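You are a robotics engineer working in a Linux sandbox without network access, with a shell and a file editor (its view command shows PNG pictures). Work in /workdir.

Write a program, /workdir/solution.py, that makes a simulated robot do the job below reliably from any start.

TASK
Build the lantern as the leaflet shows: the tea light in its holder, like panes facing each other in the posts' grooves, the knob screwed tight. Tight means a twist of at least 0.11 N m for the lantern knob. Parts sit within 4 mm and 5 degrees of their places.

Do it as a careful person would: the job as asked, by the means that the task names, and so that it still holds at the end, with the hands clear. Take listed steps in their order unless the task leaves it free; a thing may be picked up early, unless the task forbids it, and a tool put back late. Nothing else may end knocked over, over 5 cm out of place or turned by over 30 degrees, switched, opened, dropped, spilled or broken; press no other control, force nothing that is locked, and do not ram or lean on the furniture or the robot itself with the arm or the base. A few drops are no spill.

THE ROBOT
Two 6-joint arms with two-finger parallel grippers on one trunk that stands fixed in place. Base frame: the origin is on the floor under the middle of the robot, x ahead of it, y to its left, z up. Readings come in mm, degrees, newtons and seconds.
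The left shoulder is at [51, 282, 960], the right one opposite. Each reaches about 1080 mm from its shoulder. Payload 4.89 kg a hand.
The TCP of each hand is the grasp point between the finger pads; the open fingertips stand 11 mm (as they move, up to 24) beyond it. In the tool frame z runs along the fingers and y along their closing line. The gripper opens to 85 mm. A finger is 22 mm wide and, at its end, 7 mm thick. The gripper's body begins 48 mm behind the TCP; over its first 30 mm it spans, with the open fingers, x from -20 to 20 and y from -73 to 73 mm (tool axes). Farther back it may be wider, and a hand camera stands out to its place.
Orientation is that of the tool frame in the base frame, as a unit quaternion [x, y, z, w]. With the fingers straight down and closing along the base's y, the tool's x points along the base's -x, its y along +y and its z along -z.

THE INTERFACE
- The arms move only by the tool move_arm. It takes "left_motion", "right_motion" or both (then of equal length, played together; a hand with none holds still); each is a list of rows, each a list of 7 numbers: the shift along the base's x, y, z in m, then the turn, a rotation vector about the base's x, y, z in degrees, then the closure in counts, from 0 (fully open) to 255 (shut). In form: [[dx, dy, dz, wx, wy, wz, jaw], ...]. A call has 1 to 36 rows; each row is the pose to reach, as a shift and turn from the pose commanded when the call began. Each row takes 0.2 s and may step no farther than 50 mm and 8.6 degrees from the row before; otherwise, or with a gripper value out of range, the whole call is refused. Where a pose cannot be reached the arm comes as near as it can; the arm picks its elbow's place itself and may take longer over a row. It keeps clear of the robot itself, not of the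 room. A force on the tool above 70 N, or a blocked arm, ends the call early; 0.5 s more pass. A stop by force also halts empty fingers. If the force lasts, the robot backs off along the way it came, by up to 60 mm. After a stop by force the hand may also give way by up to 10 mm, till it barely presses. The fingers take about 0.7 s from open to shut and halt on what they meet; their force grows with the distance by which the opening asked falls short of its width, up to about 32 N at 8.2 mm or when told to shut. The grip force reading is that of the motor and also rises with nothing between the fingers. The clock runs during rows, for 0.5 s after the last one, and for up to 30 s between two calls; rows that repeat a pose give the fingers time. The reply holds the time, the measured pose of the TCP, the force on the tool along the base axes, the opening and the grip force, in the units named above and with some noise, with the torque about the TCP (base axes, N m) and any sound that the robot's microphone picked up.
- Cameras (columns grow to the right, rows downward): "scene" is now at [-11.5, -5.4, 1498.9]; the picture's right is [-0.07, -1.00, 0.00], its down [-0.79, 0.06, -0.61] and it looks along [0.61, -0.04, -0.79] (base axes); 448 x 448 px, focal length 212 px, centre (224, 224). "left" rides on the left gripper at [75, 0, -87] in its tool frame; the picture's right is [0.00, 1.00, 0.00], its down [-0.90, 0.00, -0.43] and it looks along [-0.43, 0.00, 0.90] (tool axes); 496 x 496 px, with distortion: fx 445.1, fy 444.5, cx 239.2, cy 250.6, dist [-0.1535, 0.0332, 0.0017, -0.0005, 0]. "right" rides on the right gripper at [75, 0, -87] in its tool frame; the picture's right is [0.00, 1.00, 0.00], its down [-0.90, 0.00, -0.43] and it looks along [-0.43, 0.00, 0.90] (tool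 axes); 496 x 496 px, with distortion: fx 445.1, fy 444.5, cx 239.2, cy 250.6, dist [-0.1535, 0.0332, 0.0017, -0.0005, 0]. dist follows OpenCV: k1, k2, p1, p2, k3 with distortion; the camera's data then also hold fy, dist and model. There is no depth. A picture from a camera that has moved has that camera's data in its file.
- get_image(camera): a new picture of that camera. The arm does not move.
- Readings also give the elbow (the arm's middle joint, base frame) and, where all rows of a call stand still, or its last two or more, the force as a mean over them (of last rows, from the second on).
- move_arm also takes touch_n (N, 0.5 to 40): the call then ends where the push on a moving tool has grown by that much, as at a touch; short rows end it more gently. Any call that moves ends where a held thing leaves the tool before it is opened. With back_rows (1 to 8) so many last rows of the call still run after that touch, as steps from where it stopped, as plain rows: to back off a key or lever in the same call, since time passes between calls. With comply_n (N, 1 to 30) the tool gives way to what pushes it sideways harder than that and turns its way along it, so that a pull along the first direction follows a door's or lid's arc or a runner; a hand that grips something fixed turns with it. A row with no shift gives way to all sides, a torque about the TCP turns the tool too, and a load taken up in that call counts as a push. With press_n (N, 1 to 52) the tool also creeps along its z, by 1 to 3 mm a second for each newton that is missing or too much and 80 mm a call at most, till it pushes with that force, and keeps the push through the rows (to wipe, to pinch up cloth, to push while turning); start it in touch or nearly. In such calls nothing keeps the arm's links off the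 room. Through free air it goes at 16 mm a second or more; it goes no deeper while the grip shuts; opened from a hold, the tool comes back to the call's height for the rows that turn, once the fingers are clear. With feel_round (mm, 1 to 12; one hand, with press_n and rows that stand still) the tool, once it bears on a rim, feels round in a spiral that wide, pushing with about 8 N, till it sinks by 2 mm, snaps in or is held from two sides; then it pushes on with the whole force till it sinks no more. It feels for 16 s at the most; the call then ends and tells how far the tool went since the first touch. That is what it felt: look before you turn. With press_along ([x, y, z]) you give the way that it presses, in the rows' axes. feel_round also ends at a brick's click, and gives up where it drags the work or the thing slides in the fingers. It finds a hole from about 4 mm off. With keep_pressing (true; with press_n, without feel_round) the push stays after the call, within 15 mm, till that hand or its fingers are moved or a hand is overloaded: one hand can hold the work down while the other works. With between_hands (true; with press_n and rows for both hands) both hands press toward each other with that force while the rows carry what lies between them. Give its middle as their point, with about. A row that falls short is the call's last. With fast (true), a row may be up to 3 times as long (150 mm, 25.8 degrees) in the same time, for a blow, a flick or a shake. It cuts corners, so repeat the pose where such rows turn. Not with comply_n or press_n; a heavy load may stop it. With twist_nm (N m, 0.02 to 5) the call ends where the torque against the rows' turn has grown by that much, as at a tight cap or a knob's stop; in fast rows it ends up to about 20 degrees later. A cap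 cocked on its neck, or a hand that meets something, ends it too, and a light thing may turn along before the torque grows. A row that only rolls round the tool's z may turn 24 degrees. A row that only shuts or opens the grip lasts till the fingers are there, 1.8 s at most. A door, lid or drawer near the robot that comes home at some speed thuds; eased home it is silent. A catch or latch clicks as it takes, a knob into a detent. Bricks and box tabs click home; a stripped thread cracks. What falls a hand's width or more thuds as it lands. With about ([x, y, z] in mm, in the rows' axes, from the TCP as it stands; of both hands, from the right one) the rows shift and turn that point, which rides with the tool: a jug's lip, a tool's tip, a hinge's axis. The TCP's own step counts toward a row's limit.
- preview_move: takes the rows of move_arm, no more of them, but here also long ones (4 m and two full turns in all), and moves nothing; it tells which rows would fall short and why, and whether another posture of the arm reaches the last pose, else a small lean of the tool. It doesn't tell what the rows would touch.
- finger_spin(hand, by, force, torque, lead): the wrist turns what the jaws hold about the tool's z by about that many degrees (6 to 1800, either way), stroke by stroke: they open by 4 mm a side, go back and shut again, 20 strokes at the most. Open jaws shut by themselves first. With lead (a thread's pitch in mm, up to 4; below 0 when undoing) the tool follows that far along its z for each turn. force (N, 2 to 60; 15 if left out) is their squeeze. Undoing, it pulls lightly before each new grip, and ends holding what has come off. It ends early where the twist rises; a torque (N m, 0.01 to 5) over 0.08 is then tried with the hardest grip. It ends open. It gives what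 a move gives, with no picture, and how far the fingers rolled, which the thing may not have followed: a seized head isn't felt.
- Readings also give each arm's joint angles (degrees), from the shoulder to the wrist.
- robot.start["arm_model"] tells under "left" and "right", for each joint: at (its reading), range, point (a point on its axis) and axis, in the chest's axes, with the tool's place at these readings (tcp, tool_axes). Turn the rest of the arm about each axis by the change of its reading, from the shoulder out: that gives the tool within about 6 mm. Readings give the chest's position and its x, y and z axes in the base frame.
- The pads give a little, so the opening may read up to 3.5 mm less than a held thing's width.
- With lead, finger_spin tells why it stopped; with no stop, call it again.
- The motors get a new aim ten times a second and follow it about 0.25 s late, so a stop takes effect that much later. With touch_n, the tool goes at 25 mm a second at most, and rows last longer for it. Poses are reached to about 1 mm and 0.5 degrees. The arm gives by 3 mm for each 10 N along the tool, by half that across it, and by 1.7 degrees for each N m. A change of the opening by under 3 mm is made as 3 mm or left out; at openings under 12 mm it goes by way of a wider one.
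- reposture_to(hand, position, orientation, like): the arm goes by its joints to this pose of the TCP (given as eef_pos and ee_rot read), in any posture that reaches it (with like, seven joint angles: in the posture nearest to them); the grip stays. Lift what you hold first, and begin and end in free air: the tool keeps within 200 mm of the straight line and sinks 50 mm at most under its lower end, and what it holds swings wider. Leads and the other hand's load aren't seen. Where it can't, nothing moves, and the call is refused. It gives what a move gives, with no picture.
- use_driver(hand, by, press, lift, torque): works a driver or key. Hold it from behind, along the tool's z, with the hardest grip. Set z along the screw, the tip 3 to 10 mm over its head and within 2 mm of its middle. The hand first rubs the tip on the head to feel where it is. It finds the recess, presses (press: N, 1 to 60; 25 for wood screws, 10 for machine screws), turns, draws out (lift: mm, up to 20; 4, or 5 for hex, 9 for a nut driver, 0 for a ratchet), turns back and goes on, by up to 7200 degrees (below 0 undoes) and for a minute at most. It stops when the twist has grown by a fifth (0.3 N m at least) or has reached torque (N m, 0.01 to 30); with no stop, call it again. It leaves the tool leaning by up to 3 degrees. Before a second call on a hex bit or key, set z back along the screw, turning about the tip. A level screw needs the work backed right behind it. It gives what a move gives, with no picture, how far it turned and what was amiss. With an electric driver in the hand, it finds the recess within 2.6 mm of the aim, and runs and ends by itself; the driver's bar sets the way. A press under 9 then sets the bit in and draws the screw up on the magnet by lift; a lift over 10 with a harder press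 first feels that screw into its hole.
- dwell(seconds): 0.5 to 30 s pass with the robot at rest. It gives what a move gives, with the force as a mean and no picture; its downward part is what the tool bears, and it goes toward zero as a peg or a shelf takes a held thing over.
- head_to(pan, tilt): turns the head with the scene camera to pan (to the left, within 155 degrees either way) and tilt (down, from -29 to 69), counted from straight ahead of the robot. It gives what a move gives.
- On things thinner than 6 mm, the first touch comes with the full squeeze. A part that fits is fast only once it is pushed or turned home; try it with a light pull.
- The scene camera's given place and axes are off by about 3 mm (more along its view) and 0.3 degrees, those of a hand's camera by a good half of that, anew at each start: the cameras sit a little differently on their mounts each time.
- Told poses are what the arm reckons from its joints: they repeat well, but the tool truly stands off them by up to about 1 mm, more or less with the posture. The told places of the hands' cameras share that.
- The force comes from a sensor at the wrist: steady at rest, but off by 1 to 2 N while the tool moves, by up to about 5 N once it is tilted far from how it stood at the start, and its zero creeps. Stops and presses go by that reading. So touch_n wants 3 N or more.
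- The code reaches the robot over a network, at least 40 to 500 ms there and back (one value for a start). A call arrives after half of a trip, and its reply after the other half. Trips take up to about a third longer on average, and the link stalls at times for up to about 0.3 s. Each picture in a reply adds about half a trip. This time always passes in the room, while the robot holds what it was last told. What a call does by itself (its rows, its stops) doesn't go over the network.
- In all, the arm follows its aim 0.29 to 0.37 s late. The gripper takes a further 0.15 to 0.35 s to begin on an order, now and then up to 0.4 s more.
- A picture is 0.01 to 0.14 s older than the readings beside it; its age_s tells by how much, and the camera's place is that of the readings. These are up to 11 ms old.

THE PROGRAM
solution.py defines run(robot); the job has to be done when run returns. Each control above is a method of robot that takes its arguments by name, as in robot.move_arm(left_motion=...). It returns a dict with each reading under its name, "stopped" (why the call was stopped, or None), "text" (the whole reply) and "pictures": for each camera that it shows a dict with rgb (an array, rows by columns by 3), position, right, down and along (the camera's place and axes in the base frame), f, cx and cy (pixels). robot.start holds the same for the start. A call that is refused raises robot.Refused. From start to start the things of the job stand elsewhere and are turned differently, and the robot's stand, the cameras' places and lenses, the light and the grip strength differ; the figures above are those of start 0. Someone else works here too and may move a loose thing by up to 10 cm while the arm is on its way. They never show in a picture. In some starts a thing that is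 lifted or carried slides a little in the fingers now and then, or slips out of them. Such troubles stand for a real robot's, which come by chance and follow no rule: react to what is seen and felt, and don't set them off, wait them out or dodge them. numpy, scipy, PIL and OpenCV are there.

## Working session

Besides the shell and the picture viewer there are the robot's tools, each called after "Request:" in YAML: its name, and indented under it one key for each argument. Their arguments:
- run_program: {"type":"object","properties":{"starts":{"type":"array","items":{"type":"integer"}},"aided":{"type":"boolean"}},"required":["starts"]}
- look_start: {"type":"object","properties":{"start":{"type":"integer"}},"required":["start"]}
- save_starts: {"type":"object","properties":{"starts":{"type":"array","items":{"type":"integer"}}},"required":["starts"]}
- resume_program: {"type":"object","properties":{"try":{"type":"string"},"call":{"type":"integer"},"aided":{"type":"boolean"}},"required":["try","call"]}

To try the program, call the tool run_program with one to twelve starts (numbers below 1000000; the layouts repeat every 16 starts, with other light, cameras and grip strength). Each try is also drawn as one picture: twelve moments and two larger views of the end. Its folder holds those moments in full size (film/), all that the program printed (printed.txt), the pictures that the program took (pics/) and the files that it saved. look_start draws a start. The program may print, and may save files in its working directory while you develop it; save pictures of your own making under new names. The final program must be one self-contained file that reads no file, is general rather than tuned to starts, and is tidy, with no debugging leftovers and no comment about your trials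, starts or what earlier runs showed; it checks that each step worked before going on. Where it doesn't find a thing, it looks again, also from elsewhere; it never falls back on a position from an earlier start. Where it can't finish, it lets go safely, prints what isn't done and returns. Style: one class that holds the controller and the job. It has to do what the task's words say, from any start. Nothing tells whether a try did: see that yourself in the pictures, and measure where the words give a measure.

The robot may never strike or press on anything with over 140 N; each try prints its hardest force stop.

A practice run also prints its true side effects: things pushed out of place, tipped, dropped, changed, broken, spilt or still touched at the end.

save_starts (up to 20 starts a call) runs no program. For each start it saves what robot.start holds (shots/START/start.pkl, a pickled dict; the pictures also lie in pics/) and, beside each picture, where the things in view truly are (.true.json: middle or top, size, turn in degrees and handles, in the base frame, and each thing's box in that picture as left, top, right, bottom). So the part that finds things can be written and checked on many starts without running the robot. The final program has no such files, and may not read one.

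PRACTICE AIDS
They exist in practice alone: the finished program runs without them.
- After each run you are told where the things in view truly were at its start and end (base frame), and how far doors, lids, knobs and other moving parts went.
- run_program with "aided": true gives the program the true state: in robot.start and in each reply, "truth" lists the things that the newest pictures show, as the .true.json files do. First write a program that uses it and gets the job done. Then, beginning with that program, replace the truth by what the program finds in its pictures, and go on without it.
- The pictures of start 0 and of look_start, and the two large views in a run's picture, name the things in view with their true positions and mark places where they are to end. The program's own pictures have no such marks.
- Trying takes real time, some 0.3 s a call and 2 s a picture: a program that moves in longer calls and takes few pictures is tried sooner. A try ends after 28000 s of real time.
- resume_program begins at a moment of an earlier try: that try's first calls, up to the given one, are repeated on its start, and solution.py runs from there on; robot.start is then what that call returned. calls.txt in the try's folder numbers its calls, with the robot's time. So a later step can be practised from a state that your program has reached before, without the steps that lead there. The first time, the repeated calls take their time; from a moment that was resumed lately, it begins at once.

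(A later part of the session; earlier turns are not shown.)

Request:
run_program:
  starts: [134,136,144,145,150,151,152,155,157,158,159,147]

```text
start 134: the program ran to its end; ended at 993 s after 474 calls; force stops 0; side effects: none; picture: runs/027_start134/film.png
truly, at the start (base frame, mm): tea light holder middle [715.0, -235.0, 776.0], turned -90.0 degrees; battery tea light middle [795.0, -235.0, 790.0], turned -90.0 degrees; lantern post middle [705.0, 55.0, 836.0], turned 0.0 degrees; lantern post middle [705.0, 110.0, 836.0], turned -90.0 degrees; lantern post middle [705.0, 165.0, 836.0], turned 180.0 degrees; lantern post middle [705.0, 220.0, 836.0], turned -90.0 degrees; berry pane middle [816.0, 235.0, 821.0], turned -90.0 degrees; blue flower pane middle [816.0, 100.0, 821.0], turned -90.0 degrees; berry pane middle [876.0, 100.0, 821.0], turned -90.0 degrees; blue flower pane middle [876.0, 235.0, 821.0], turned -90.0 degrees; lantern top frame middle [707.0, -355.0, 777.0], turned -90.0 degrees; lantern roof middle [958.0, -422.0, 802.0], turned 98.0 degrees; lantern knob middle [976.0, -246.0, 774.0], turned -112.0 degrees; lantern work board middle [785.0, -100.0, 775.0], turned -90.0 degrees; lantern base middle [780.0, -100.0, 783.0], turned -90.0 degrees
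truly, at the end (base frame, mm): lantern post middle [729.0, -149.0, 842.0], turned -2.0 degrees; lantern post middle [831.0, -51.0, 842.0], turned 178.0 degrees; lantern post middle [731.0, -49.0, 842.0], turned -91.0 degrees; berry pane middle [781.0, -50.0, 845.0], turned -1.0 degrees; blue flower pane middle [730.0, -99.0, 845.0], turned -91.0 degrees; lantern top frame middle [780.0, -100.0, 908.0], turned -92.0 degrees; lantern roof middle [780.0, -100.0, 943.0], turned 88.0 degrees; lantern knob middle [780.0, -100.0, 981.0], turned -113.0 degrees
truly, parts that move: drying box door turns from 0 (shut) to 110 (open) degrees: 0 at the start, 0 to 0 on the way, 0 at the end; drying box knob turns from -35 (shut) to 35 (open) degrees: -35 at the start, -35 to -35 on the way, -35 at the end
The lantern is built.

start 136: the program ran to its end; ended at 1300 s after 545 calls; force stops 0; side effects: none; picture: runs/027_start136/film.png
truly, at the start (base frame, mm): tea light holder middle [696.0, -102.0, 776.0], turned 121.0 degrees; battery tea light middle [845.0, -285.0, 790.0], turned -90.0 degrees; lantern post middle [755.0, 5.0, 836.0], turned 0.0 degrees; lantern post middle [755.0, 60.0, 836.0], turned -90.0 degrees; lantern post middle [755.0, 115.0, 836.0], turned -180.0 degrees; lantern post middle [755.0, 170.0, 836.0], turned -90.0 degrees; berry pane middle [866.0, 185.0, 821.0], turned -90.0 degrees; blue flower pane middle [866.0, 50.0, 821.0], turned -90.0 degrees; berry pane middle [926.0, 50.0, 821.0], turned -90.0 degrees; blue flower pane middle [926.0, 185.0, 821.0], turned -90.0 degrees; lantern top frame middle [757.0, -405.0, 777.0], turned -90.0 degrees; lantern roof middle [990.0, -401.0, 803.0], turned -78.0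 degrees; lantern knob middle [932.0, -77.0, 783.0], turned -180.0 degrees; lantern base middle [830.0, -150.0, 783.0], turned -90.0 degrees; lantern work board middle [835.0, -150.0, 775.0], turned -90.0 degrees
truly, at the end (base frame, mm): lantern post middle [779.0, -199.0, 843.0], turned -1.0 degrees; lantern post middle [881.0, -101.0, 842.0], turned 178.0 degrees; lantern post middle [879.0, -201.0, 843.0], turned 89.0 degrees; lantern post middle [781.0, -100.0, 843.0], turned -91.0 degrees; berry pane middle [780.0, -149.0, 845.0], turned -91.0 degrees; blue flower pane middle [829.0, -200.0, 845.0], turned 179.0 degrees; blue flower pane middle [831.0, -100.0, 845.0], turned 0.0 degrees; lantern top frame middle [830.0, -150.0, 909.0], turned -91.0 degrees; lantern roof middle [830.0, -150.0, 943.0], turned -92.0 degrees; lantern knob middle [830.0, -150.0, 981.0], turned 179.0 degrees
truly, parts that move: drying box door turns from 0 (shut) to 110 (open) degrees: 0 at the start, 0 to 0 on the way, 0 at the end; drying box knob turns from -35 (shut) to 35 (open) degrees: -35 at the start, -35 to -35 on the way, -35 at the end
Starting on the red pane again: a part slipped out of the fingers.
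The lantern is built.

start 144: the program ran to its end; ended at 1162 s after 478 calls; force stops 0; side effects: none; picture: runs/027_start144/film.png
truly, at the start (base frame, mm): tea light holder middle [766.0, 12.0, 776.0], turned -65.0 degrees; battery tea light middle [745.0, -235.0, 790.0], turned -90.0 degrees; lantern post middle [655.0, 55.0, 836.0], turned 0.0 degrees; lantern post middle [655.0, 110.0, 836.0], turned -90.0 degrees; lantern post middle [655.0, 165.0, 836.0], turned 180.0 degrees; lantern post middle [655.0, 220.0, 836.0], turned -90.0 degrees; berry pane middle [766.0, 235.0, 821.0], turned -90.0 degrees; blue flower pane middle [766.0, 100.0, 821.0], turned -90.0 degrees; berry pane middle [826.0, 100.0, 821.0], turned -90.0 degrees; blue flower pane middle [826.0, 235.0, 821.0], turned -90.0 degrees; lantern top frame middle [657.0, -355.0, 777.0], turned -90.0 degrees; lantern roof middle [906.0, -303.0, 802.0], turned -30.0 degrees; lantern knob middle [851.0, -164.0, 783.0], turned -115.0 degrees; lantern base middle [730.0, -100.0, 783.0], turned -90.0 degrees; lantern work board middle [735.0, -100.0, 775.0], turned -90.0 degrees; 34 mm flat brush middle [778.0, 602.0, 774.0], turned -155.0 degrees
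truly, at the end (base frame, mm): lantern post middle [679.0, -149.0, 842.0], turned -1.0 degrees; lantern post middle [781.0, -51.0, 842.0], turned 179.0 degrees; lantern post middle [681.0, -49.0, 842.0], turned -92.0 degrees; berry pane middle [731.0, -50.0, 845.0], turned -1.0 degrees; berry pane middle [729.0, -150.0, 845.0], turned -1.0 degrees; blue flower pane middle [680.0, -99.0, 845.0], turned -91.0 degrees; lantern top frame middle [730.0, -100.0, 908.0], turned -92.0 degrees; lantern roof middle [730.0, -100.0, 943.0], turned 0.0 degrees; lantern knob middle [730.0, -100.0, 981.0], turned 140.0 degrees
truly, parts that move: drying box door turns from 0 (shut) to 110 (open) degrees: 0 at the start, 0 to 0 on the way, 0 at the end; drying box knob turns from -35 (shut) to 35 (open) degrees: -35 at the start, -35 to -35 on the way, -35 at the end
The lantern is built.

start 145: the program ran to its end; ended at 998 s after 489 calls; force stops 0; side effects: none; picture: runs/027_start145/film.png
truly, at the start (base frame, mm): tea light holder middle [765.0, -335.0, 776.0], turned -90.0 degrees; battery tea light middle [845.0, -335.0, 790.0], turned -90.0 degrees; lantern post middle [755.0, -45.0, 836.0], turned 0.0 degrees; lantern post middle [755.0, 10.0, 836.0], turned -90.0 degrees; lantern post middle [755.0, 65.0, 836.0], turned 180.0 degrees; lantern post middle [755.0, 120.0, 836.0], turned -90.0 degrees; berry pane middle [866.0, 135.0, 821.0], turned -90.0 degrees; blue flower pane middle [866.0, 0.0, 821.0], turned -90.0 degrees; berry pane middle [926.0, 0.0, 821.0], turned -90.0 degrees; blue flower pane middle [926.0, 135.0, 821.0], turned -90.0 degrees; lantern top frame middle [757.0, -455.0, 777.0], turned -90.0 degrees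; lantern roof middle [925.0, -455.0, 803.0], turned -90.0 degrees; lantern knob middle [975.0, -349.0, 783.0], turned -122.0 degrees; lantern base middle [830.0, -200.0, 783.0], turned -90.0 degrees; lantern work board middle [835.0, -200.0, 775.0], turned -90.0 degrees
truly, at the end (base frame, mm): lantern post middle [779.0, -249.0, 842.0], turned -2.0 degrees; lantern post middle [781.0, -149.0, 842.0], turned -91.0 degrees; lantern post middle [879.0, -251.0, 842.0], turned 88.0 degrees; lantern post middle [881.0, -151.0, 842.0], turned 179.0 degrees; berry pane middle [830.0, -150.0, 845.0], turned 0.0 degrees; berry pane middle [829.0, -250.0, 845.0], turned 180.0 degrees; blue flower pane middle [780.0, -200.0, 845.0], turned -90.0 degrees; lantern top frame middle [830.0, -200.0, 908.0], turned -91.0 degrees; lantern roof middle [830.0, -200.0, 943.0], turned -92.0 degrees; lantern knob middle [830.0, -200.0, 981.0], turned -124.0 degrees
truly, parts that move: drying box door turns from 0 (shut) to 110 (open) degrees: 0 at the start, 0 to 0 on the way, 0 at the end; drying box knob turns from -35 (shut) to 35 (open) degrees: -35 at the start, -35 to -35 on the way, -35 at the end
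The lantern is built.

start 150: the program ran to its end; ended at 1077 s after 470 calls; force stops 0; side effects: none; picture: runs/027_start150/film.png
truly, at the start (base frame, mm): tea light holder middle [715.0, -235.0, 776.0], turned -90.0 degrees; battery tea light middle [795.0, -235.0, 790.0], turned -90.0 degrees; lantern post middle [705.0, 55.0, 836.0], turned 0.0 degrees; lantern post middle [705.0, 110.0, 836.0], turned -90.0 degrees; lantern post middle [705.0, 165.0, 836.0], turned 180.0 degrees; lantern post middle [705.0, 220.0, 836.0], turned -90.0 degrees; berry pane middle [816.0, 235.0, 821.0], turned -90.0 degrees; blue flower pane middle [816.0, 100.0, 821.0], turned -90.0 degrees; berry pane middle [876.0, 100.0, 821.0], turned -90.0 degrees; blue flower pane middle [876.0, 235.0, 821.0], turned -90.0 degrees; lantern top frame middle [707.0, -355.0, 777.0], turned -90.0 degrees; lantern roof middle [958.0, -422.0, 802.0], turned 98.0 degrees; lantern knob middle [976.0, -246.0, 774.0], turned -112.0 degrees; lantern base middle [780.0, -100.0, 783.0], turned -90.0 degrees; lantern work board middle [785.0, -100.0, 775.0], turned -90.0 degrees
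truly, at the end (base frame, mm): lantern post middle [729.0, -149.0, 842.0], turned -2.0 degrees; lantern post middle [831.0, -51.0, 843.0], turned 179.0 degrees; lantern post middle [730.0, -49.0, 842.0], turned -91.0 degrees; berry pane middle [781.0, -50.0, 845.0], turned -1.0 degrees; blue flower pane middle [730.0, -100.0, 845.0], turned -90.0 degrees; lantern top frame middle [780.0, -100.0, 909.0], turned -91.0 degrees; lantern roof middle [780.0, -100.0, 943.0], turned 88.0 degrees; lantern knob middle [780.0, -100.0, 981.0], turned -114.0 degrees
truly, parts that move: drying box door turns from 0 (shut) to 110 (open) degrees: 0 at the start, 0 to 0 on the way, 0 at the end; drying box knob turns from -35 (shut) to 35 (open) degrees: -35 at the start, -35 to -35 on the way, -35 at the end
The lantern is built.

start 151: the program ran to its end; ended at 1046 s after 501 calls; force stops 0; side effects: none; picture: runs/027_start151/film.png
truly, at the start (base frame, mm): tea light holder middle [655.0, 53.0, 776.0], turned -83.0 degrees; battery tea light middle [803.0, 107.0, 790.0], turned 143.0 degrees; lantern post middle [705.0, 155.0, 836.0], turned 0.0 degrees; lantern post middle [705.0, 210.0, 836.0], turned -90.0 degrees; lantern post middle [705.0, 265.0, 836.0], turned 180.0 degrees; lantern post middle [705.0, 320.0, 836.0], turned -90.0 degrees; berry pane middle [816.0, 335.0, 821.0], turned -90.0 degrees; blue flower pane middle [816.0, 200.0, 821.0], turned -90.0 degrees; berry pane middle [876.0, 200.0, 821.0], turned -90.0 degrees; blue flower pane middle [876.0, 335.0, 821.0], turned -90.0 degrees; lantern top frame middle [707.0, -255.0, 777.0], turned -90.0 degrees; lantern roof middle [947.0, -208.0, 803.0], turned -176.0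 degrees; lantern knob middle [939.0, 2.0, 783.0], turned -117.0 degrees; lantern base middle [780.0, 0.0, 783.0], turned -90.0 degrees; lantern work board middle [785.0, 0.0, 775.0], turned -90.0 degrees
truly, at the end (base frame, mm): lantern post middle [729.0, -50.0, 842.0], turned 0.0 degrees; lantern post middle [831.0, 49.0, 842.0], turned 179.0 degrees; lantern post middle [731.0, 51.0, 842.0], turned -91.0 degrees; berry pane middle [730.0, 1.0, 845.0], turned -91.0 degrees; blue flower pane middle [780.0, 50.0, 845.0], turned 180.0 degrees; lantern top frame middle [780.0, 0.0, 908.0], turned -1.0 degrees; lantern roof middle [780.0, 0.0, 943.0], turned 179.0 degrees; lantern knob middle [780.0, 0.0, 981.0], turned -118.0 degrees
truly, parts that move: drying box door turns from 0 (shut) to 110 (open) degrees: 0 at the start, 0 to 0 on the way, 0 at the end
The lantern is built.

start 152: the program ran to its end; ended at 573 s after 284 calls; force stops 0; side effects: none; picture: runs/027_start152/film.png
truly, at the start (base frame, mm): tea light holder middle [696.0, -102.0, 776.0], turned 121.0 degrees; battery tea light middle [845.0, -285.0, 790.0], turned -90.0 degrees; lantern post middle [755.0, 5.0, 836.0], turned 0.0 degrees; lantern post middle [755.0, 60.0, 836.0], turned -90.0 degrees; lantern post middle [755.0, 115.0, 836.0], turned 180.0 degrees; lantern post middle [755.0, 170.0, 836.0], turned -90.0 degrees; berry pane middle [866.0, 185.0, 821.0], turned -90.0 degrees; blue flower pane middle [866.0, 50.0, 821.0], turned -90.0 degrees; berry pane middle [926.0, 50.0, 821.0], turned -90.0 degrees; blue flower pane middle [926.0, 185.0, 821.0], turned -90.0 degrees; lantern top frame middle [757.0, -405.0, 777.0], turned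 -90.0 degrees; lantern roof middle [990.0, -401.0, 803.0], turned -78.0 degrees; lantern knob middle [932.0, -77.0, 783.0], turned -180.0 degrees; 34 mm flat brush middle [878.0, 552.0, 774.0], turned -155.0 degrees; lantern base middle [830.0, -150.0, 783.0], turned -90.0 degrees
truly, at the end (base frame, mm): tea light holder middle [830.0, -150.0, 800.0], turned 121.0 degrees; battery tea light middle [830.0, -150.0, 817.0], turned -90.0 degrees; lantern post middle [780.0, -201.0, 842.0], turned 0.0 degrees; lantern post middle [780.0, -100.0, 842.0], turned -91.0 degrees; lantern post middle [880.0, -200.0, 842.0], turned 90.0 degrees; lantern post middle [880.0, -100.0, 842.0], turned -180.0 degrees; berry pane middle [866.0, 185.0, 821.0], turned -90.0 degrees; blue flower pane middle [862.0, 55.0, 830.0], turned -91.0 degrees; berry pane middle [926.0, 50.0, 821.0], turned -90.0 degrees; blue flower pane middle [926.0, 185.0, 821.0], turned -90.0 degrees; lantern top frame middle [757.0, -405.0, 777.0], turned -90.0 degrees; lantern roof middle [990.0, -401.0, 803.0], turned -78.0 degrees; lantern knob middle [696.0, -103.0, 783.0], turned -179.0 degrees
truly, parts that move: drying box door turns from 0 (shut) to 110 (open) degrees: 0 at the start, 0 to 0 on the way, 0 at the end
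Starting on the blue pane again: a part slipped out of the fingers.
Stopped, as the blue pane is lost. Not done: the panes, the top frame, the roof, the knob, tightening the knob.

start 155: the program ran to its end; ended at 1088 s after 465 calls; force stops 0; side effects: none; picture: runs/027_start155/film.png
truly, at the start (base frame, mm): tea light holder middle [665.0, -235.0, 776.0], turned -90.0 degrees; battery tea light middle [626.0, -46.0, 790.0], turned -64.0 degrees; lantern post middle [655.0, 55.0, 836.0], turned 0.0 degrees; lantern post middle [655.0, 110.0, 836.0], turned -90.0 degrees; lantern post middle [655.0, 165.0, 836.0], turned 180.0 degrees; lantern post middle [655.0, 220.0, 836.0], turned -90.0 degrees; berry pane middle [766.0, 235.0, 821.0], turned -90.0 degrees; blue flower pane middle [766.0, 100.0, 821.0], turned -90.0 degrees; berry pane middle [826.0, 100.0, 821.0], turned -90.0 degrees; blue flower pane middle [826.0, 235.0, 821.0], turned -90.0 degrees; lantern top frame middle [657.0, -355.0, 777.0], turned -90.0 degrees; lantern roof middle [897.0, -400.0, 803.0], turned -157.0 degrees; lantern base middle [730.0, -100.0, 783.0], turned -90.0 degrees; lantern work board middle [735.0, -100.0, 775.0], turned -90.0 degrees; 34 mm flat brush middle [778.0, 602.0, 774.0], turned -155.0 degrees
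truly, at the end (base frame, mm): lantern post middle [679.0, -149.0, 842.0], turned -1.0 degrees; lantern post middle [781.0, -51.0, 842.0], turned 179.0 degrees; lantern post middle [681.0, -50.0, 842.0], turned -91.0 degrees; berry pane middle [730.0, -50.0, 845.0], turned 0.0 degrees; blue flower pane middle [680.0, -100.0, 845.0], turned -90.0 degrees; lantern top frame middle [730.0, -100.0, 908.0], turned -91.0 degrees; lantern roof middle [730.0, -100.0, 943.0], turned 178.0 degrees; lantern knob middle [730.0, -100.0, 981.0], turned 84.0 degrees
truly, parts that move: drying box door turns from 0 (shut) to 110 (open) degrees: 0 at the start, 0 to 0 on the way, 0 at the end; drying box knob turns from -35 (shut) to 35 (open) degrees: -35 at the start, -35 to -35 on the way, -35 at the end
The lantern is built.

start 157: the program ran to its end; ended at 1060 s after 502 calls; force stops 0; side effects: none; picture: runs/027_start157/film.png
truly, at the start (base frame, mm): tea light holder middle [715.0, -135.0, 776.0], turned -90.0 degrees; battery tea light middle [863.0, 111.0, 790.0], turned -88.0 degrees; lantern post middle [705.0, 155.0, 836.0], turned 0.0 degrees; lantern post middle [705.0, 210.0, 836.0], turned -90.0 degrees; lantern post middle [705.0, 265.0, 836.0], turned 180.0 degrees; lantern post middle [705.0, 320.0, 836.0], turned -90.0 degrees; berry pane middle [816.0, 335.0, 821.0], turned -90.0 degrees; blue flower pane middle [816.0, 200.0, 821.0], turned -90.0 degrees; berry pane middle [876.0, 200.0, 821.0], turned -90.0 degrees; blue flower pane middle [876.0, 335.0, 821.0], turned -90.0 degrees; lantern top frame middle [707.0, -255.0, 777.0], turned -90.0 degrees; lantern roof middle [961.0, -244.0, 802.0], turned 75.0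 degrees; lantern knob middle [926.0, -65.0, 783.0], turned 3.0 degrees; lantern base middle [780.0, 0.0, 783.0], turned -90.0 degrees; lantern work board middle [785.0, 0.0, 775.0], turned -90.0 degrees
truly, at the end (base frame, mm): lantern post middle [730.0, -50.0, 842.0], turned -1.0 degrees; lantern post middle [830.0, 49.0, 842.0], turned 179.0 degrees; lantern post middle [730.0, 50.0, 842.0], turned -91.0 degrees; berry pane middle [730.0, 0.0, 845.0], turned -90.0 degrees; blue flower pane middle [780.0, 50.0, 845.0], turned 180.0 degrees; lantern top frame middle [780.0, 0.0, 908.0], turned -1.0 degrees; lantern roof middle [780.0, 0.0, 943.0], turned 88.0 degrees; lantern knob middle [780.0, 0.0, 981.0], turned -13.0 degrees
truly, parts that move: drying box door turns from 0 (shut) to 110 (open) degrees: 0 at the start, 0 to 0 on the way, 0 at the end; drying box knob turns from -35 (shut) to 35 (open) degrees: -35 at the start, -35 to -35 on the way, -35 at the end
The lantern is built.

start 158: the program ran to its end; ended at 964 s after 470 calls; force stops 0; side effects: none; picture: runs/027_start158/film.png
truly, at the start (base frame, mm): tea light holder middle [599.0, -43.0, 776.0], turned -93.0 degrees; battery tea light middle [745.0, -235.0, 790.0], turned -90.0 degrees; lantern post middle [655.0, 55.0, 836.0], turned 0.0 degrees; lantern post middle [655.0, 110.0, 836.0], turned -90.0 degrees; lantern post middle [655.0, 165.0, 836.0], turned 180.0 degrees; lantern post middle [655.0, 220.0, 836.0], turned -90.0 degrees; berry pane middle [766.0, 235.0, 821.0], turned -90.0 degrees; blue flower pane middle [766.0, 100.0, 821.0], turned -90.0 degrees; berry pane middle [826.0, 100.0, 821.0], turned -90.0 degrees; blue flower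 pane middle [826.0, 235.0, 821.0], turned -90.0 degrees; lantern top frame middle [657.0, -355.0, 777.0], turned -90.0 degrees; lantern roof middle [965.0, -340.0, 794.0], turned 50.0 degrees; lantern knob middle [858.0, -125.0, 783.0], turned -79.0 degrees; lantern base middle [730.0, -100.0, 783.0], turned -90.0 degrees; lantern work board middle [735.0, -100.0, 775.0], turned -90.0 degrees
truly, at the end (base frame, mm): lantern post middle [679.0, -149.0, 842.0], turned -1.0 degrees; lantern post middle [781.0, -51.0, 842.0], turned 179.0 degrees; lantern post middle [681.0, -49.0, 842.0], turned -91.0 degrees; berry pane middle [731.0, -50.0, 845.0], turned -1.0 degrees; blue flower pane middle [680.0, -100.0, 845.0], turned -90.0 degrees; lantern top frame middle [730.0, -100.0, 908.0], turned -91.0 degrees; lantern roof middle [730.0, -100.0, 943.0], turned 90.0 degrees; lantern knob middle [730.0, -100.0, 981.0], turned 146.0 degrees
truly, parts that move: drying box door turns from 0 (shut) to 110 (open) degrees: 0 at the start, 0 to 0 on the way, 0 at the end; drying box knob turns from -35 (shut) to 35 (open) degrees: -35 at the start, -35 to -35 on the way, -35 at the end
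The lantern is built.

start 159: the program ran to its end; ended at 1186 s after 465 calls; force stops 0; side effects: none; picture: runs/027_start159/film.png
truly, at the start (base frame, mm): tea light holder middle [618.0, -19.0, 776.0], turned 30.0 degrees; battery tea light middle [745.0, -235.0, 790.0], turned -90.0 degrees; lantern post middle [655.0, 55.0, 836.0], turned 0.0 degrees; lantern post middle [655.0, 110.0, 836.0], turned -90.0 degrees; lantern post middle [655.0, 165.0, 836.0], turned 180.0 degrees; lantern post middle [655.0, 220.0, 836.0], turned -90.0 degrees; berry pane middle [766.0, 235.0, 821.0], turned -90.0 degrees; blue flower pane middle [766.0, 100.0, 821.0], turned -90.0 degrees; berry pane middle [826.0, 100.0, 821.0], turned -90.0 degrees; blue flower pane middle [826.0, 235.0, 821.0], turned -90.0 degrees; lantern top frame middle [657.0, -355.0, 777.0], turned -90.0 degrees; lantern roof middle [895.0, -292.0, 803.0], turned -76.0 degrees; lantern knob middle [879.0, -125.0, 783.0], turned 75.0 degrees; lantern base middle [730.0, -100.0, 783.0], turned -90.0 degrees; lantern work board middle [735.0, -100.0, 775.0], turned -90.0 degrees
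truly, at the end (base frame, mm): lantern post middle [679.0, -149.0, 842.0], turned -2.0 degrees; lantern post middle [781.0, -51.0, 842.0], turned 178.0 degrees; lantern post middle [681.0, -49.0, 842.0], turned -92.0 degrees; berry pane middle [731.0, -50.0, 845.0], turned -1.0 degrees; blue flower pane middle [680.0, -99.0, 845.0], turned -91.0 degrees; lantern top frame middle [730.0, -100.0, 908.0], turned -92.0 degrees; lantern roof middle [730.0, -100.0, 943.0], turned -92.0 degrees; lantern knob middle [730.0, -100.0, 981.0], turned 27.0 degrees
truly, parts that move: drying box door turns from 0 (shut) to 110 (open) degrees: 0 at the start, 0 to 0 on the way, 0 at the end; drying box knob turns from -35 (shut) to 35 (open) degrees: -35 at the start, -35 to -35 on the way, -35 at the end
The lantern is built.

start 147: the program ran to its end; ended at 1065 s after 513 calls; force stops 0; side effects: none; picture: runs/027_start147/film.png
truly, at the start (base frame, mm): tea light holder middle [715.0, -40.0, 776.0], turned 136.0 degrees; battery tea light middle [745.0, -285.0, 790.0], turned -90.0 degrees; lantern post middle [655.0, 5.0, 836.0], turned 0.0 degrees; lantern post middle [655.0, 60.0, 836.0], turned -90.0 degrees; lantern post middle [655.0, 115.0, 836.0], turned 180.0 degrees; lantern post middle [655.0, 170.0, 836.0], turned -90.0 degrees; berry pane middle [766.0, 185.0, 821.0], turned -90.0 degrees; blue flower pane middle [766.0, 50.0, 821.0], turned -90.0 degrees; berry pane middle [826.0, 50.0, 821.0], turned -90.0 degrees; blue flower pane middle [826.0, 185.0, 821.0], turned -90.0 degrees; lantern top frame middle [657.0, -405.0, 777.0], turned -90.0 degrees; lantern roof middle [934.0, -410.0, 799.0], turned 46.0 degrees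; lantern knob middle [837.0, -128.0, 783.0], turned -146.0 degrees; lantern base middle [730.0, -150.0, 783.0], turned -90.0 degrees; lantern work board middle [735.0, -150.0, 775.0], turned -90.0 degrees
truly, at the end (base frame, mm): lantern post middle [679.0, -199.0, 842.0], turned -1.0 degrees; lantern post middle [781.0, -101.0, 842.0], turned 179.0 degrees; lantern post middle [681.0, -99.0, 842.0], turned -91.0 degrees; berry pane middle [731.0, -100.0, 845.0], turned -1.0 degrees; blue flower pane middle [680.0, -149.0, 845.0], turned -91.0 degrees; lantern top frame middle [730.0, -150.0, 908.0], turned -91.0 degrees; lantern roof middle [730.0, -150.0, 943.0], turned 88.0 degrees; lantern knob middle [730.0, -150.0, 981.0], turned 122.0 degrees
truly, parts that move: drying box door turns from 0 (shut) to 110 (open) degrees: 0 at the start, 0 to 0 on the way, 0 at the end; drying box knob turns from -35 (shut) to 35 (open) degrees: -35 at the start, -35 to -35 on the way, -35 at the end
Starting on the roof again: a part slipped out of the fingers.
The lantern is built.
```

```bash
cd /workdir && wc -l src/*.py && cat runs/027_start152/log.txt | tail -60 && ls runs/027_start152
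```

```text
  355 src/a_geom.py
  382 src/b_vision.py
  151 src/c_plan.py
  621 src/d_job.py
   85 src/z_dev.py
 1594 total
[240] c118 v46 grip 0.96 [ 0.23 -0.22 -0.37  0.02 -1.19  0.12] off [0.15 0.03 0.2 ] at [-0.13 -0.59 33.31  0.12 -0.58 -0.17]
[242] c121 v48 grip 0.94 [-0.08 -0.16  0.32  0.15  0.13 -0.15] off [-0.08  0.13 -0.05] at [-0.59 -0.43 16.88  0.11  0.58 -0.02]
[248] c124 v48 tap from [-0.19 -0.33  8.58] to [ 0.05 -0.21 -0.6 ] [2.3, 0.6, 0.6]
[248] c126 v50 grip 0.94 [-0.16 -0.27  0.09  0.05  0.1   0.13] off [0.01 0.09 0.17] at [ 0.26 -0.36 -0.49  0.1   0.43 -0.15]
[252] c130 v52 placed knob 0.94 [-0.43 -0.46 -0.44  0.01  0.04 -0.15]
[252] c130 v52 == mark take130 real 370
[252] c130 v52 plan post right 28 [ 755.87  164.74  891.84 -179.44   16.27  -88.63] [ 880.57 -100.37  775.33   -0.05   -0.09  179.9 ]
[276] c134 v53 sight post 0.99 [-1.66 -0.04  0.   -0.56 -0.15 -1.9 ]
[278] c136 v54 sight post 0.98 [ 0.3   0.54  0.   -0.08  0.12 -0.68]
[283] c139 v55 sight post 1.0 [ 0.42  0.25  0.    0.11 -0.03  0.81]
[286] c141 v55 gap 17.8 33.9 [754.9, 165.5, 926.4]
[296] c145 v57 grip 0.92 [-0.66 -0.41 -0.06  0.05  0.05 -0.2 ] off [-0.38 -0.32 -0.19] at [ 0.42  0.77 45.96  0.13  0.03  0.06]
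[298] c148 v59 grip 0.94 [ 0.39 -0.11 -0.11 -0.09  0.08 -0.13] off [0.4  0.02 0.07] at [ 0.45 -0.33 30.13  0.08 -0.05  0.21]
[309] c153 v59 tap from [ 0.4  -0.09 21.93] to [0.2  0.11 0.13] [1.8, 0.0, -0.2]
[309] c155 v61 grip 0.94 [-0.19  0.07 -0.12  0.03 -0.48 -0.17] off [-0.3  -0.14 -0.04] at [-1.02  0.12  0.29  0.16  0.44  0.37]
[313] c159 v63 placed post 0.96 [-0.28 -0.41  0.06 -0.12  0.1   0.78]
[313] c159 v63 == mark take159 real 458
[313] c159 v63 plan post right 18 [ 755.92  112.16  892.39 -179.77    7.87  -90.01] [ 880.39 -200.37  775.24    0.09   -0.05   89.9 ]
[322] c162 v64 sight post 0.94 [-0.85  0.12 -0.01 -0.13 -0.17 -0.48]
[324] c164 v65 sight post 0.98 [-0.27  0.4   0.   -0.08 -0.1   0.27]
[329] c167 v66 sight post 0.96 [-0.02 -0.79  0.    0.32 -0.13 -0.3 ]
[332] c169 v66 gap 17.8 33.6 [754.9, 112.2, 927.3]
[342] c173 v68 grip 0.95 [-0.81 -0.45 -0.12  0.23 -0.01 -0.23] off [-0.42  0.21 -0.1 ] at [-0.54  0.17 45.96 -0.13  0.07  0.09]
[344] c176 v70 grip 0.96 [-0.16  0.34  0.22  0.01  0.19 -0.09] off [ 0.07 -0.12 -0.04] at [-0.47  0.23 29.92 -0.05  0.09  0.17]
[356] c182 v70 tap from [-0.13  0.2  22.01] to [ 0.22 -0.35 -0.08] [1.3, -0.3, 0.5]
[356] c184 v72 grip 0.96 [ 0.06  0.17 -0.1  -0.26  0.16 -0.06] off [-0.01 -0.04 -0.09] at [ 0.29  0.18 -0.08  0.11 -0.05  0.26]
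[360] c188 v74 placed post 0.92 [ 0.56  0.51  0.45  0.02 -0.11  0.46]
[360] c188 v74 == mark take188 real 531
[360] c188 v74 plan post right 9 [ 755.75   59.76  892.56 -179.94   -0.22  -89.36] [ 780.57 -100.18  775.49   -0.09    0.05  -90.1 ]
[369] c191 v75 sight post 0.92 [-0.64 -0.09  0.    0.1   0.14 -0.92]
[371] c193 v76 sight post 0.96 [-0.23 -0.02  0.   -0.17  0.08 -0.18]
[376] c196 v77 sight post 0.98 [ 0.16  0.02  0.   -0.07 -0.14 -0.65]
[379] c198 v77 gap 18.5 34.1 [754.9, 59.9, 927.5]
[387] c202 v79 grip 0.95 [-0.09 -0.4   0.64 -0.07  0.21  0.4 ] off [0.41 0.17 0.65] at [-0.71  0.17 46.09  0.02 -0.1  -0.94]
[388] c205 v81 grip 0.93 [ 0.62 -0.06 -0.74 -0.33 -0.32  0.07] off [ 0.23  0.48 -0.57] at [-0.83 -0.01 30.06 -0.23  0.13 -0.52]
[400] c211 v81 tap from [-0.41 -0.2  22.36] to [ 0.04 -0.3   0.06] [0.7, 0.3, 0.8]
[400] c213 v83 grip 0.94 [-0.25  0.14 -0.18 -0.15  0.09 -0.  ] off [ 0.29 -0.12 -0.01] at [ 0.34 -0.11  0.23 -0.38  0.05 -0.52]
[404] c217 v85 placed post 0.94 [ 0.78  0.63  0.2   0.17 -0.18 -0.31]
[404] c217 v85 == mark take217 real 664
[404] c217 v85 plan post right 1 [ 755.91    4.65  892.56 -179.99   -0.02 -179.37] [ 780.39 -200.18  775.4     0.05    0.09   -0.1 ]
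[413] c220 v86 sight post 0.95 [ 0.12  0.07  0.   -0.18 -0.11 -0.33]
[415] c222 v87 sight post 0.93 [ 0.66  0.49  0.01  0.39 -0.28  0.28]
[420] c225 v88 sight post 0.94 [-0.21 -0.18  0.   -0.08  0.   -1.05]
[423] c227 v88 gap 18.5 33.6 [756.4, 5.0, 928.0]
[431] c231 v90 grip 0.96 [ 0.5  -0.31  1.73 -0.03 -0.2  -0.09] off [-0.75 -0.04  0.37] at [-0.78  0.02 44.91 -0.02 -0.06  0.19]
[433] c234 v92 grip 0.99 [-0.16 -0.19  0.05  0.03  0.07 -0.03] off [-0.14  0.27 -0.1 ] at [-0.43 -0.09 29.47 -0.05  0.12  0.22]
[444] c239 v92 tap from [-0.18 -0.41 22.07] to [ 0.02 -0.21  1.07] [1.1, 0.0, 1.3]
[444] c241 v94 grip 0.98 [ 0.4   0.47  0.41 -0.02  0.03 -0.  ] off [ 0.31 -0.27 -0.01] at [-0.13  0.04  0.66 -0.03  0.15  0.22]
[448] c245 v96 placed post 0.94 [-0.04 -0.2   0.47 -0.1  -0.08  0.64]
[448] c245 v96 == mark set_posts real 760
[448] c245 v96 == mark take245 real 810
[448] c245 v96 plan blue pane right 55 [868.29  42.52 866.9  178.33  24.03 -90.66] [ 880.69 -149.91  793.36    0.      0.     89.87]
[488] c249 v97 sight blue pane 0.98 [-0.53  0.7  -0.01 -0.17 -0.11 -0.25]
[490] c251 v98 sight blue pane 0.99 [-0.3  -0.38  0.    0.14  0.03  0.1 ]
[495] c254 v99 sight blue pane 0.99 [ 0.24  0.8   0.    0.03 -0.14  0.05]
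[498] c256 v99 gap 2.8 28.9 [865.3, 42.5, 902.0]
   !! 257 stopped in row 5 (right hand): the held thing left the tool; the commanded pose is now the measured one []
[500] c257 v99 MISHAP RuntimeError: a part slipped out of the fingers 0.0 [853.9, 24.1, 1035.9]
[500] c257 v99 == mark mishap257 real 945
[573] c284 v110 == mark end real 1085
calls.txt
end.pkl
film
film.png
log.txt
mishap257.pkl
pics
printed.txt
set_holder.pkl
set_light.pkl
set_posts.pkl
solution.py
survey.pkl
take050.pkl
take076.pkl
take103.pkl
take130.pkl
take159.pkl
take188.pkl
take217.pkl
take245.pkl
v001.pkl
v002.pkl
v003.pkl
v004.pkl
v005.pkl
v006.pkl
v007.pkl
v008.pkl
v009.pkl
v010.pkl
v011.pkl
v012.pkl
v013.pkl
v014.pkl
v015.pkl
v016.pkl
v017.pkl
v018.pkl
v019.pkl
v020.pkl
v021.pkl
v022.pkl
v023.pkl
v024.pkl
v025.pkl
v026.pkl
v027.pkl
v028.pkl
v029.pkl
v030.pkl
v031.pkl
v032.pkl
v033.pkl
v034.pkl
v035.pkl
v036.pkl
v037.pkl
v038.pkl
v039.pkl
v040.pkl
v041.pkl
v042.pkl
v043.pkl
v044.pkl
v045.pkl
v046.pkl
v047.pkl
v048.pkl
v049.pkl
v050.pkl
v051.pkl
v052.pkl
v053.pkl
v054.pkl
v055.pkl
v056.pkl
v057.pkl
v058.pkl
v059.pkl
v060.pkl
v061.pkl
v062.pkl
v063.pkl
v064.pkl
v065.pkl
v066.pkl
v067.pkl
v068.pkl
v069.pkl
v070.pkl
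v071.pkl
v072.pkl
v073.pkl
v074.pkl
v075.pkl
v076.pkl
v077.pkl
v078.pkl
v079.pkl
v080.pkl
v081.pkl
v082.pkl
v083.pkl
v084.pkl
v085.pkl
v086.pkl
v087.pkl
v088.pkl
v089.pkl
v090.pkl
v091.pkl
v092.pkl
v093.pkl
v094.pkl
v095.pkl
v096.pkl
v097.pkl
v098.pkl
v099.pkl
v100.pkl
v101.pkl
v102.pkl
v103.pkl
v104.pkl
v105.pkl
v106.pkl
v107.pkl
v108.pkl
v109.pkl
v110.pkl
```

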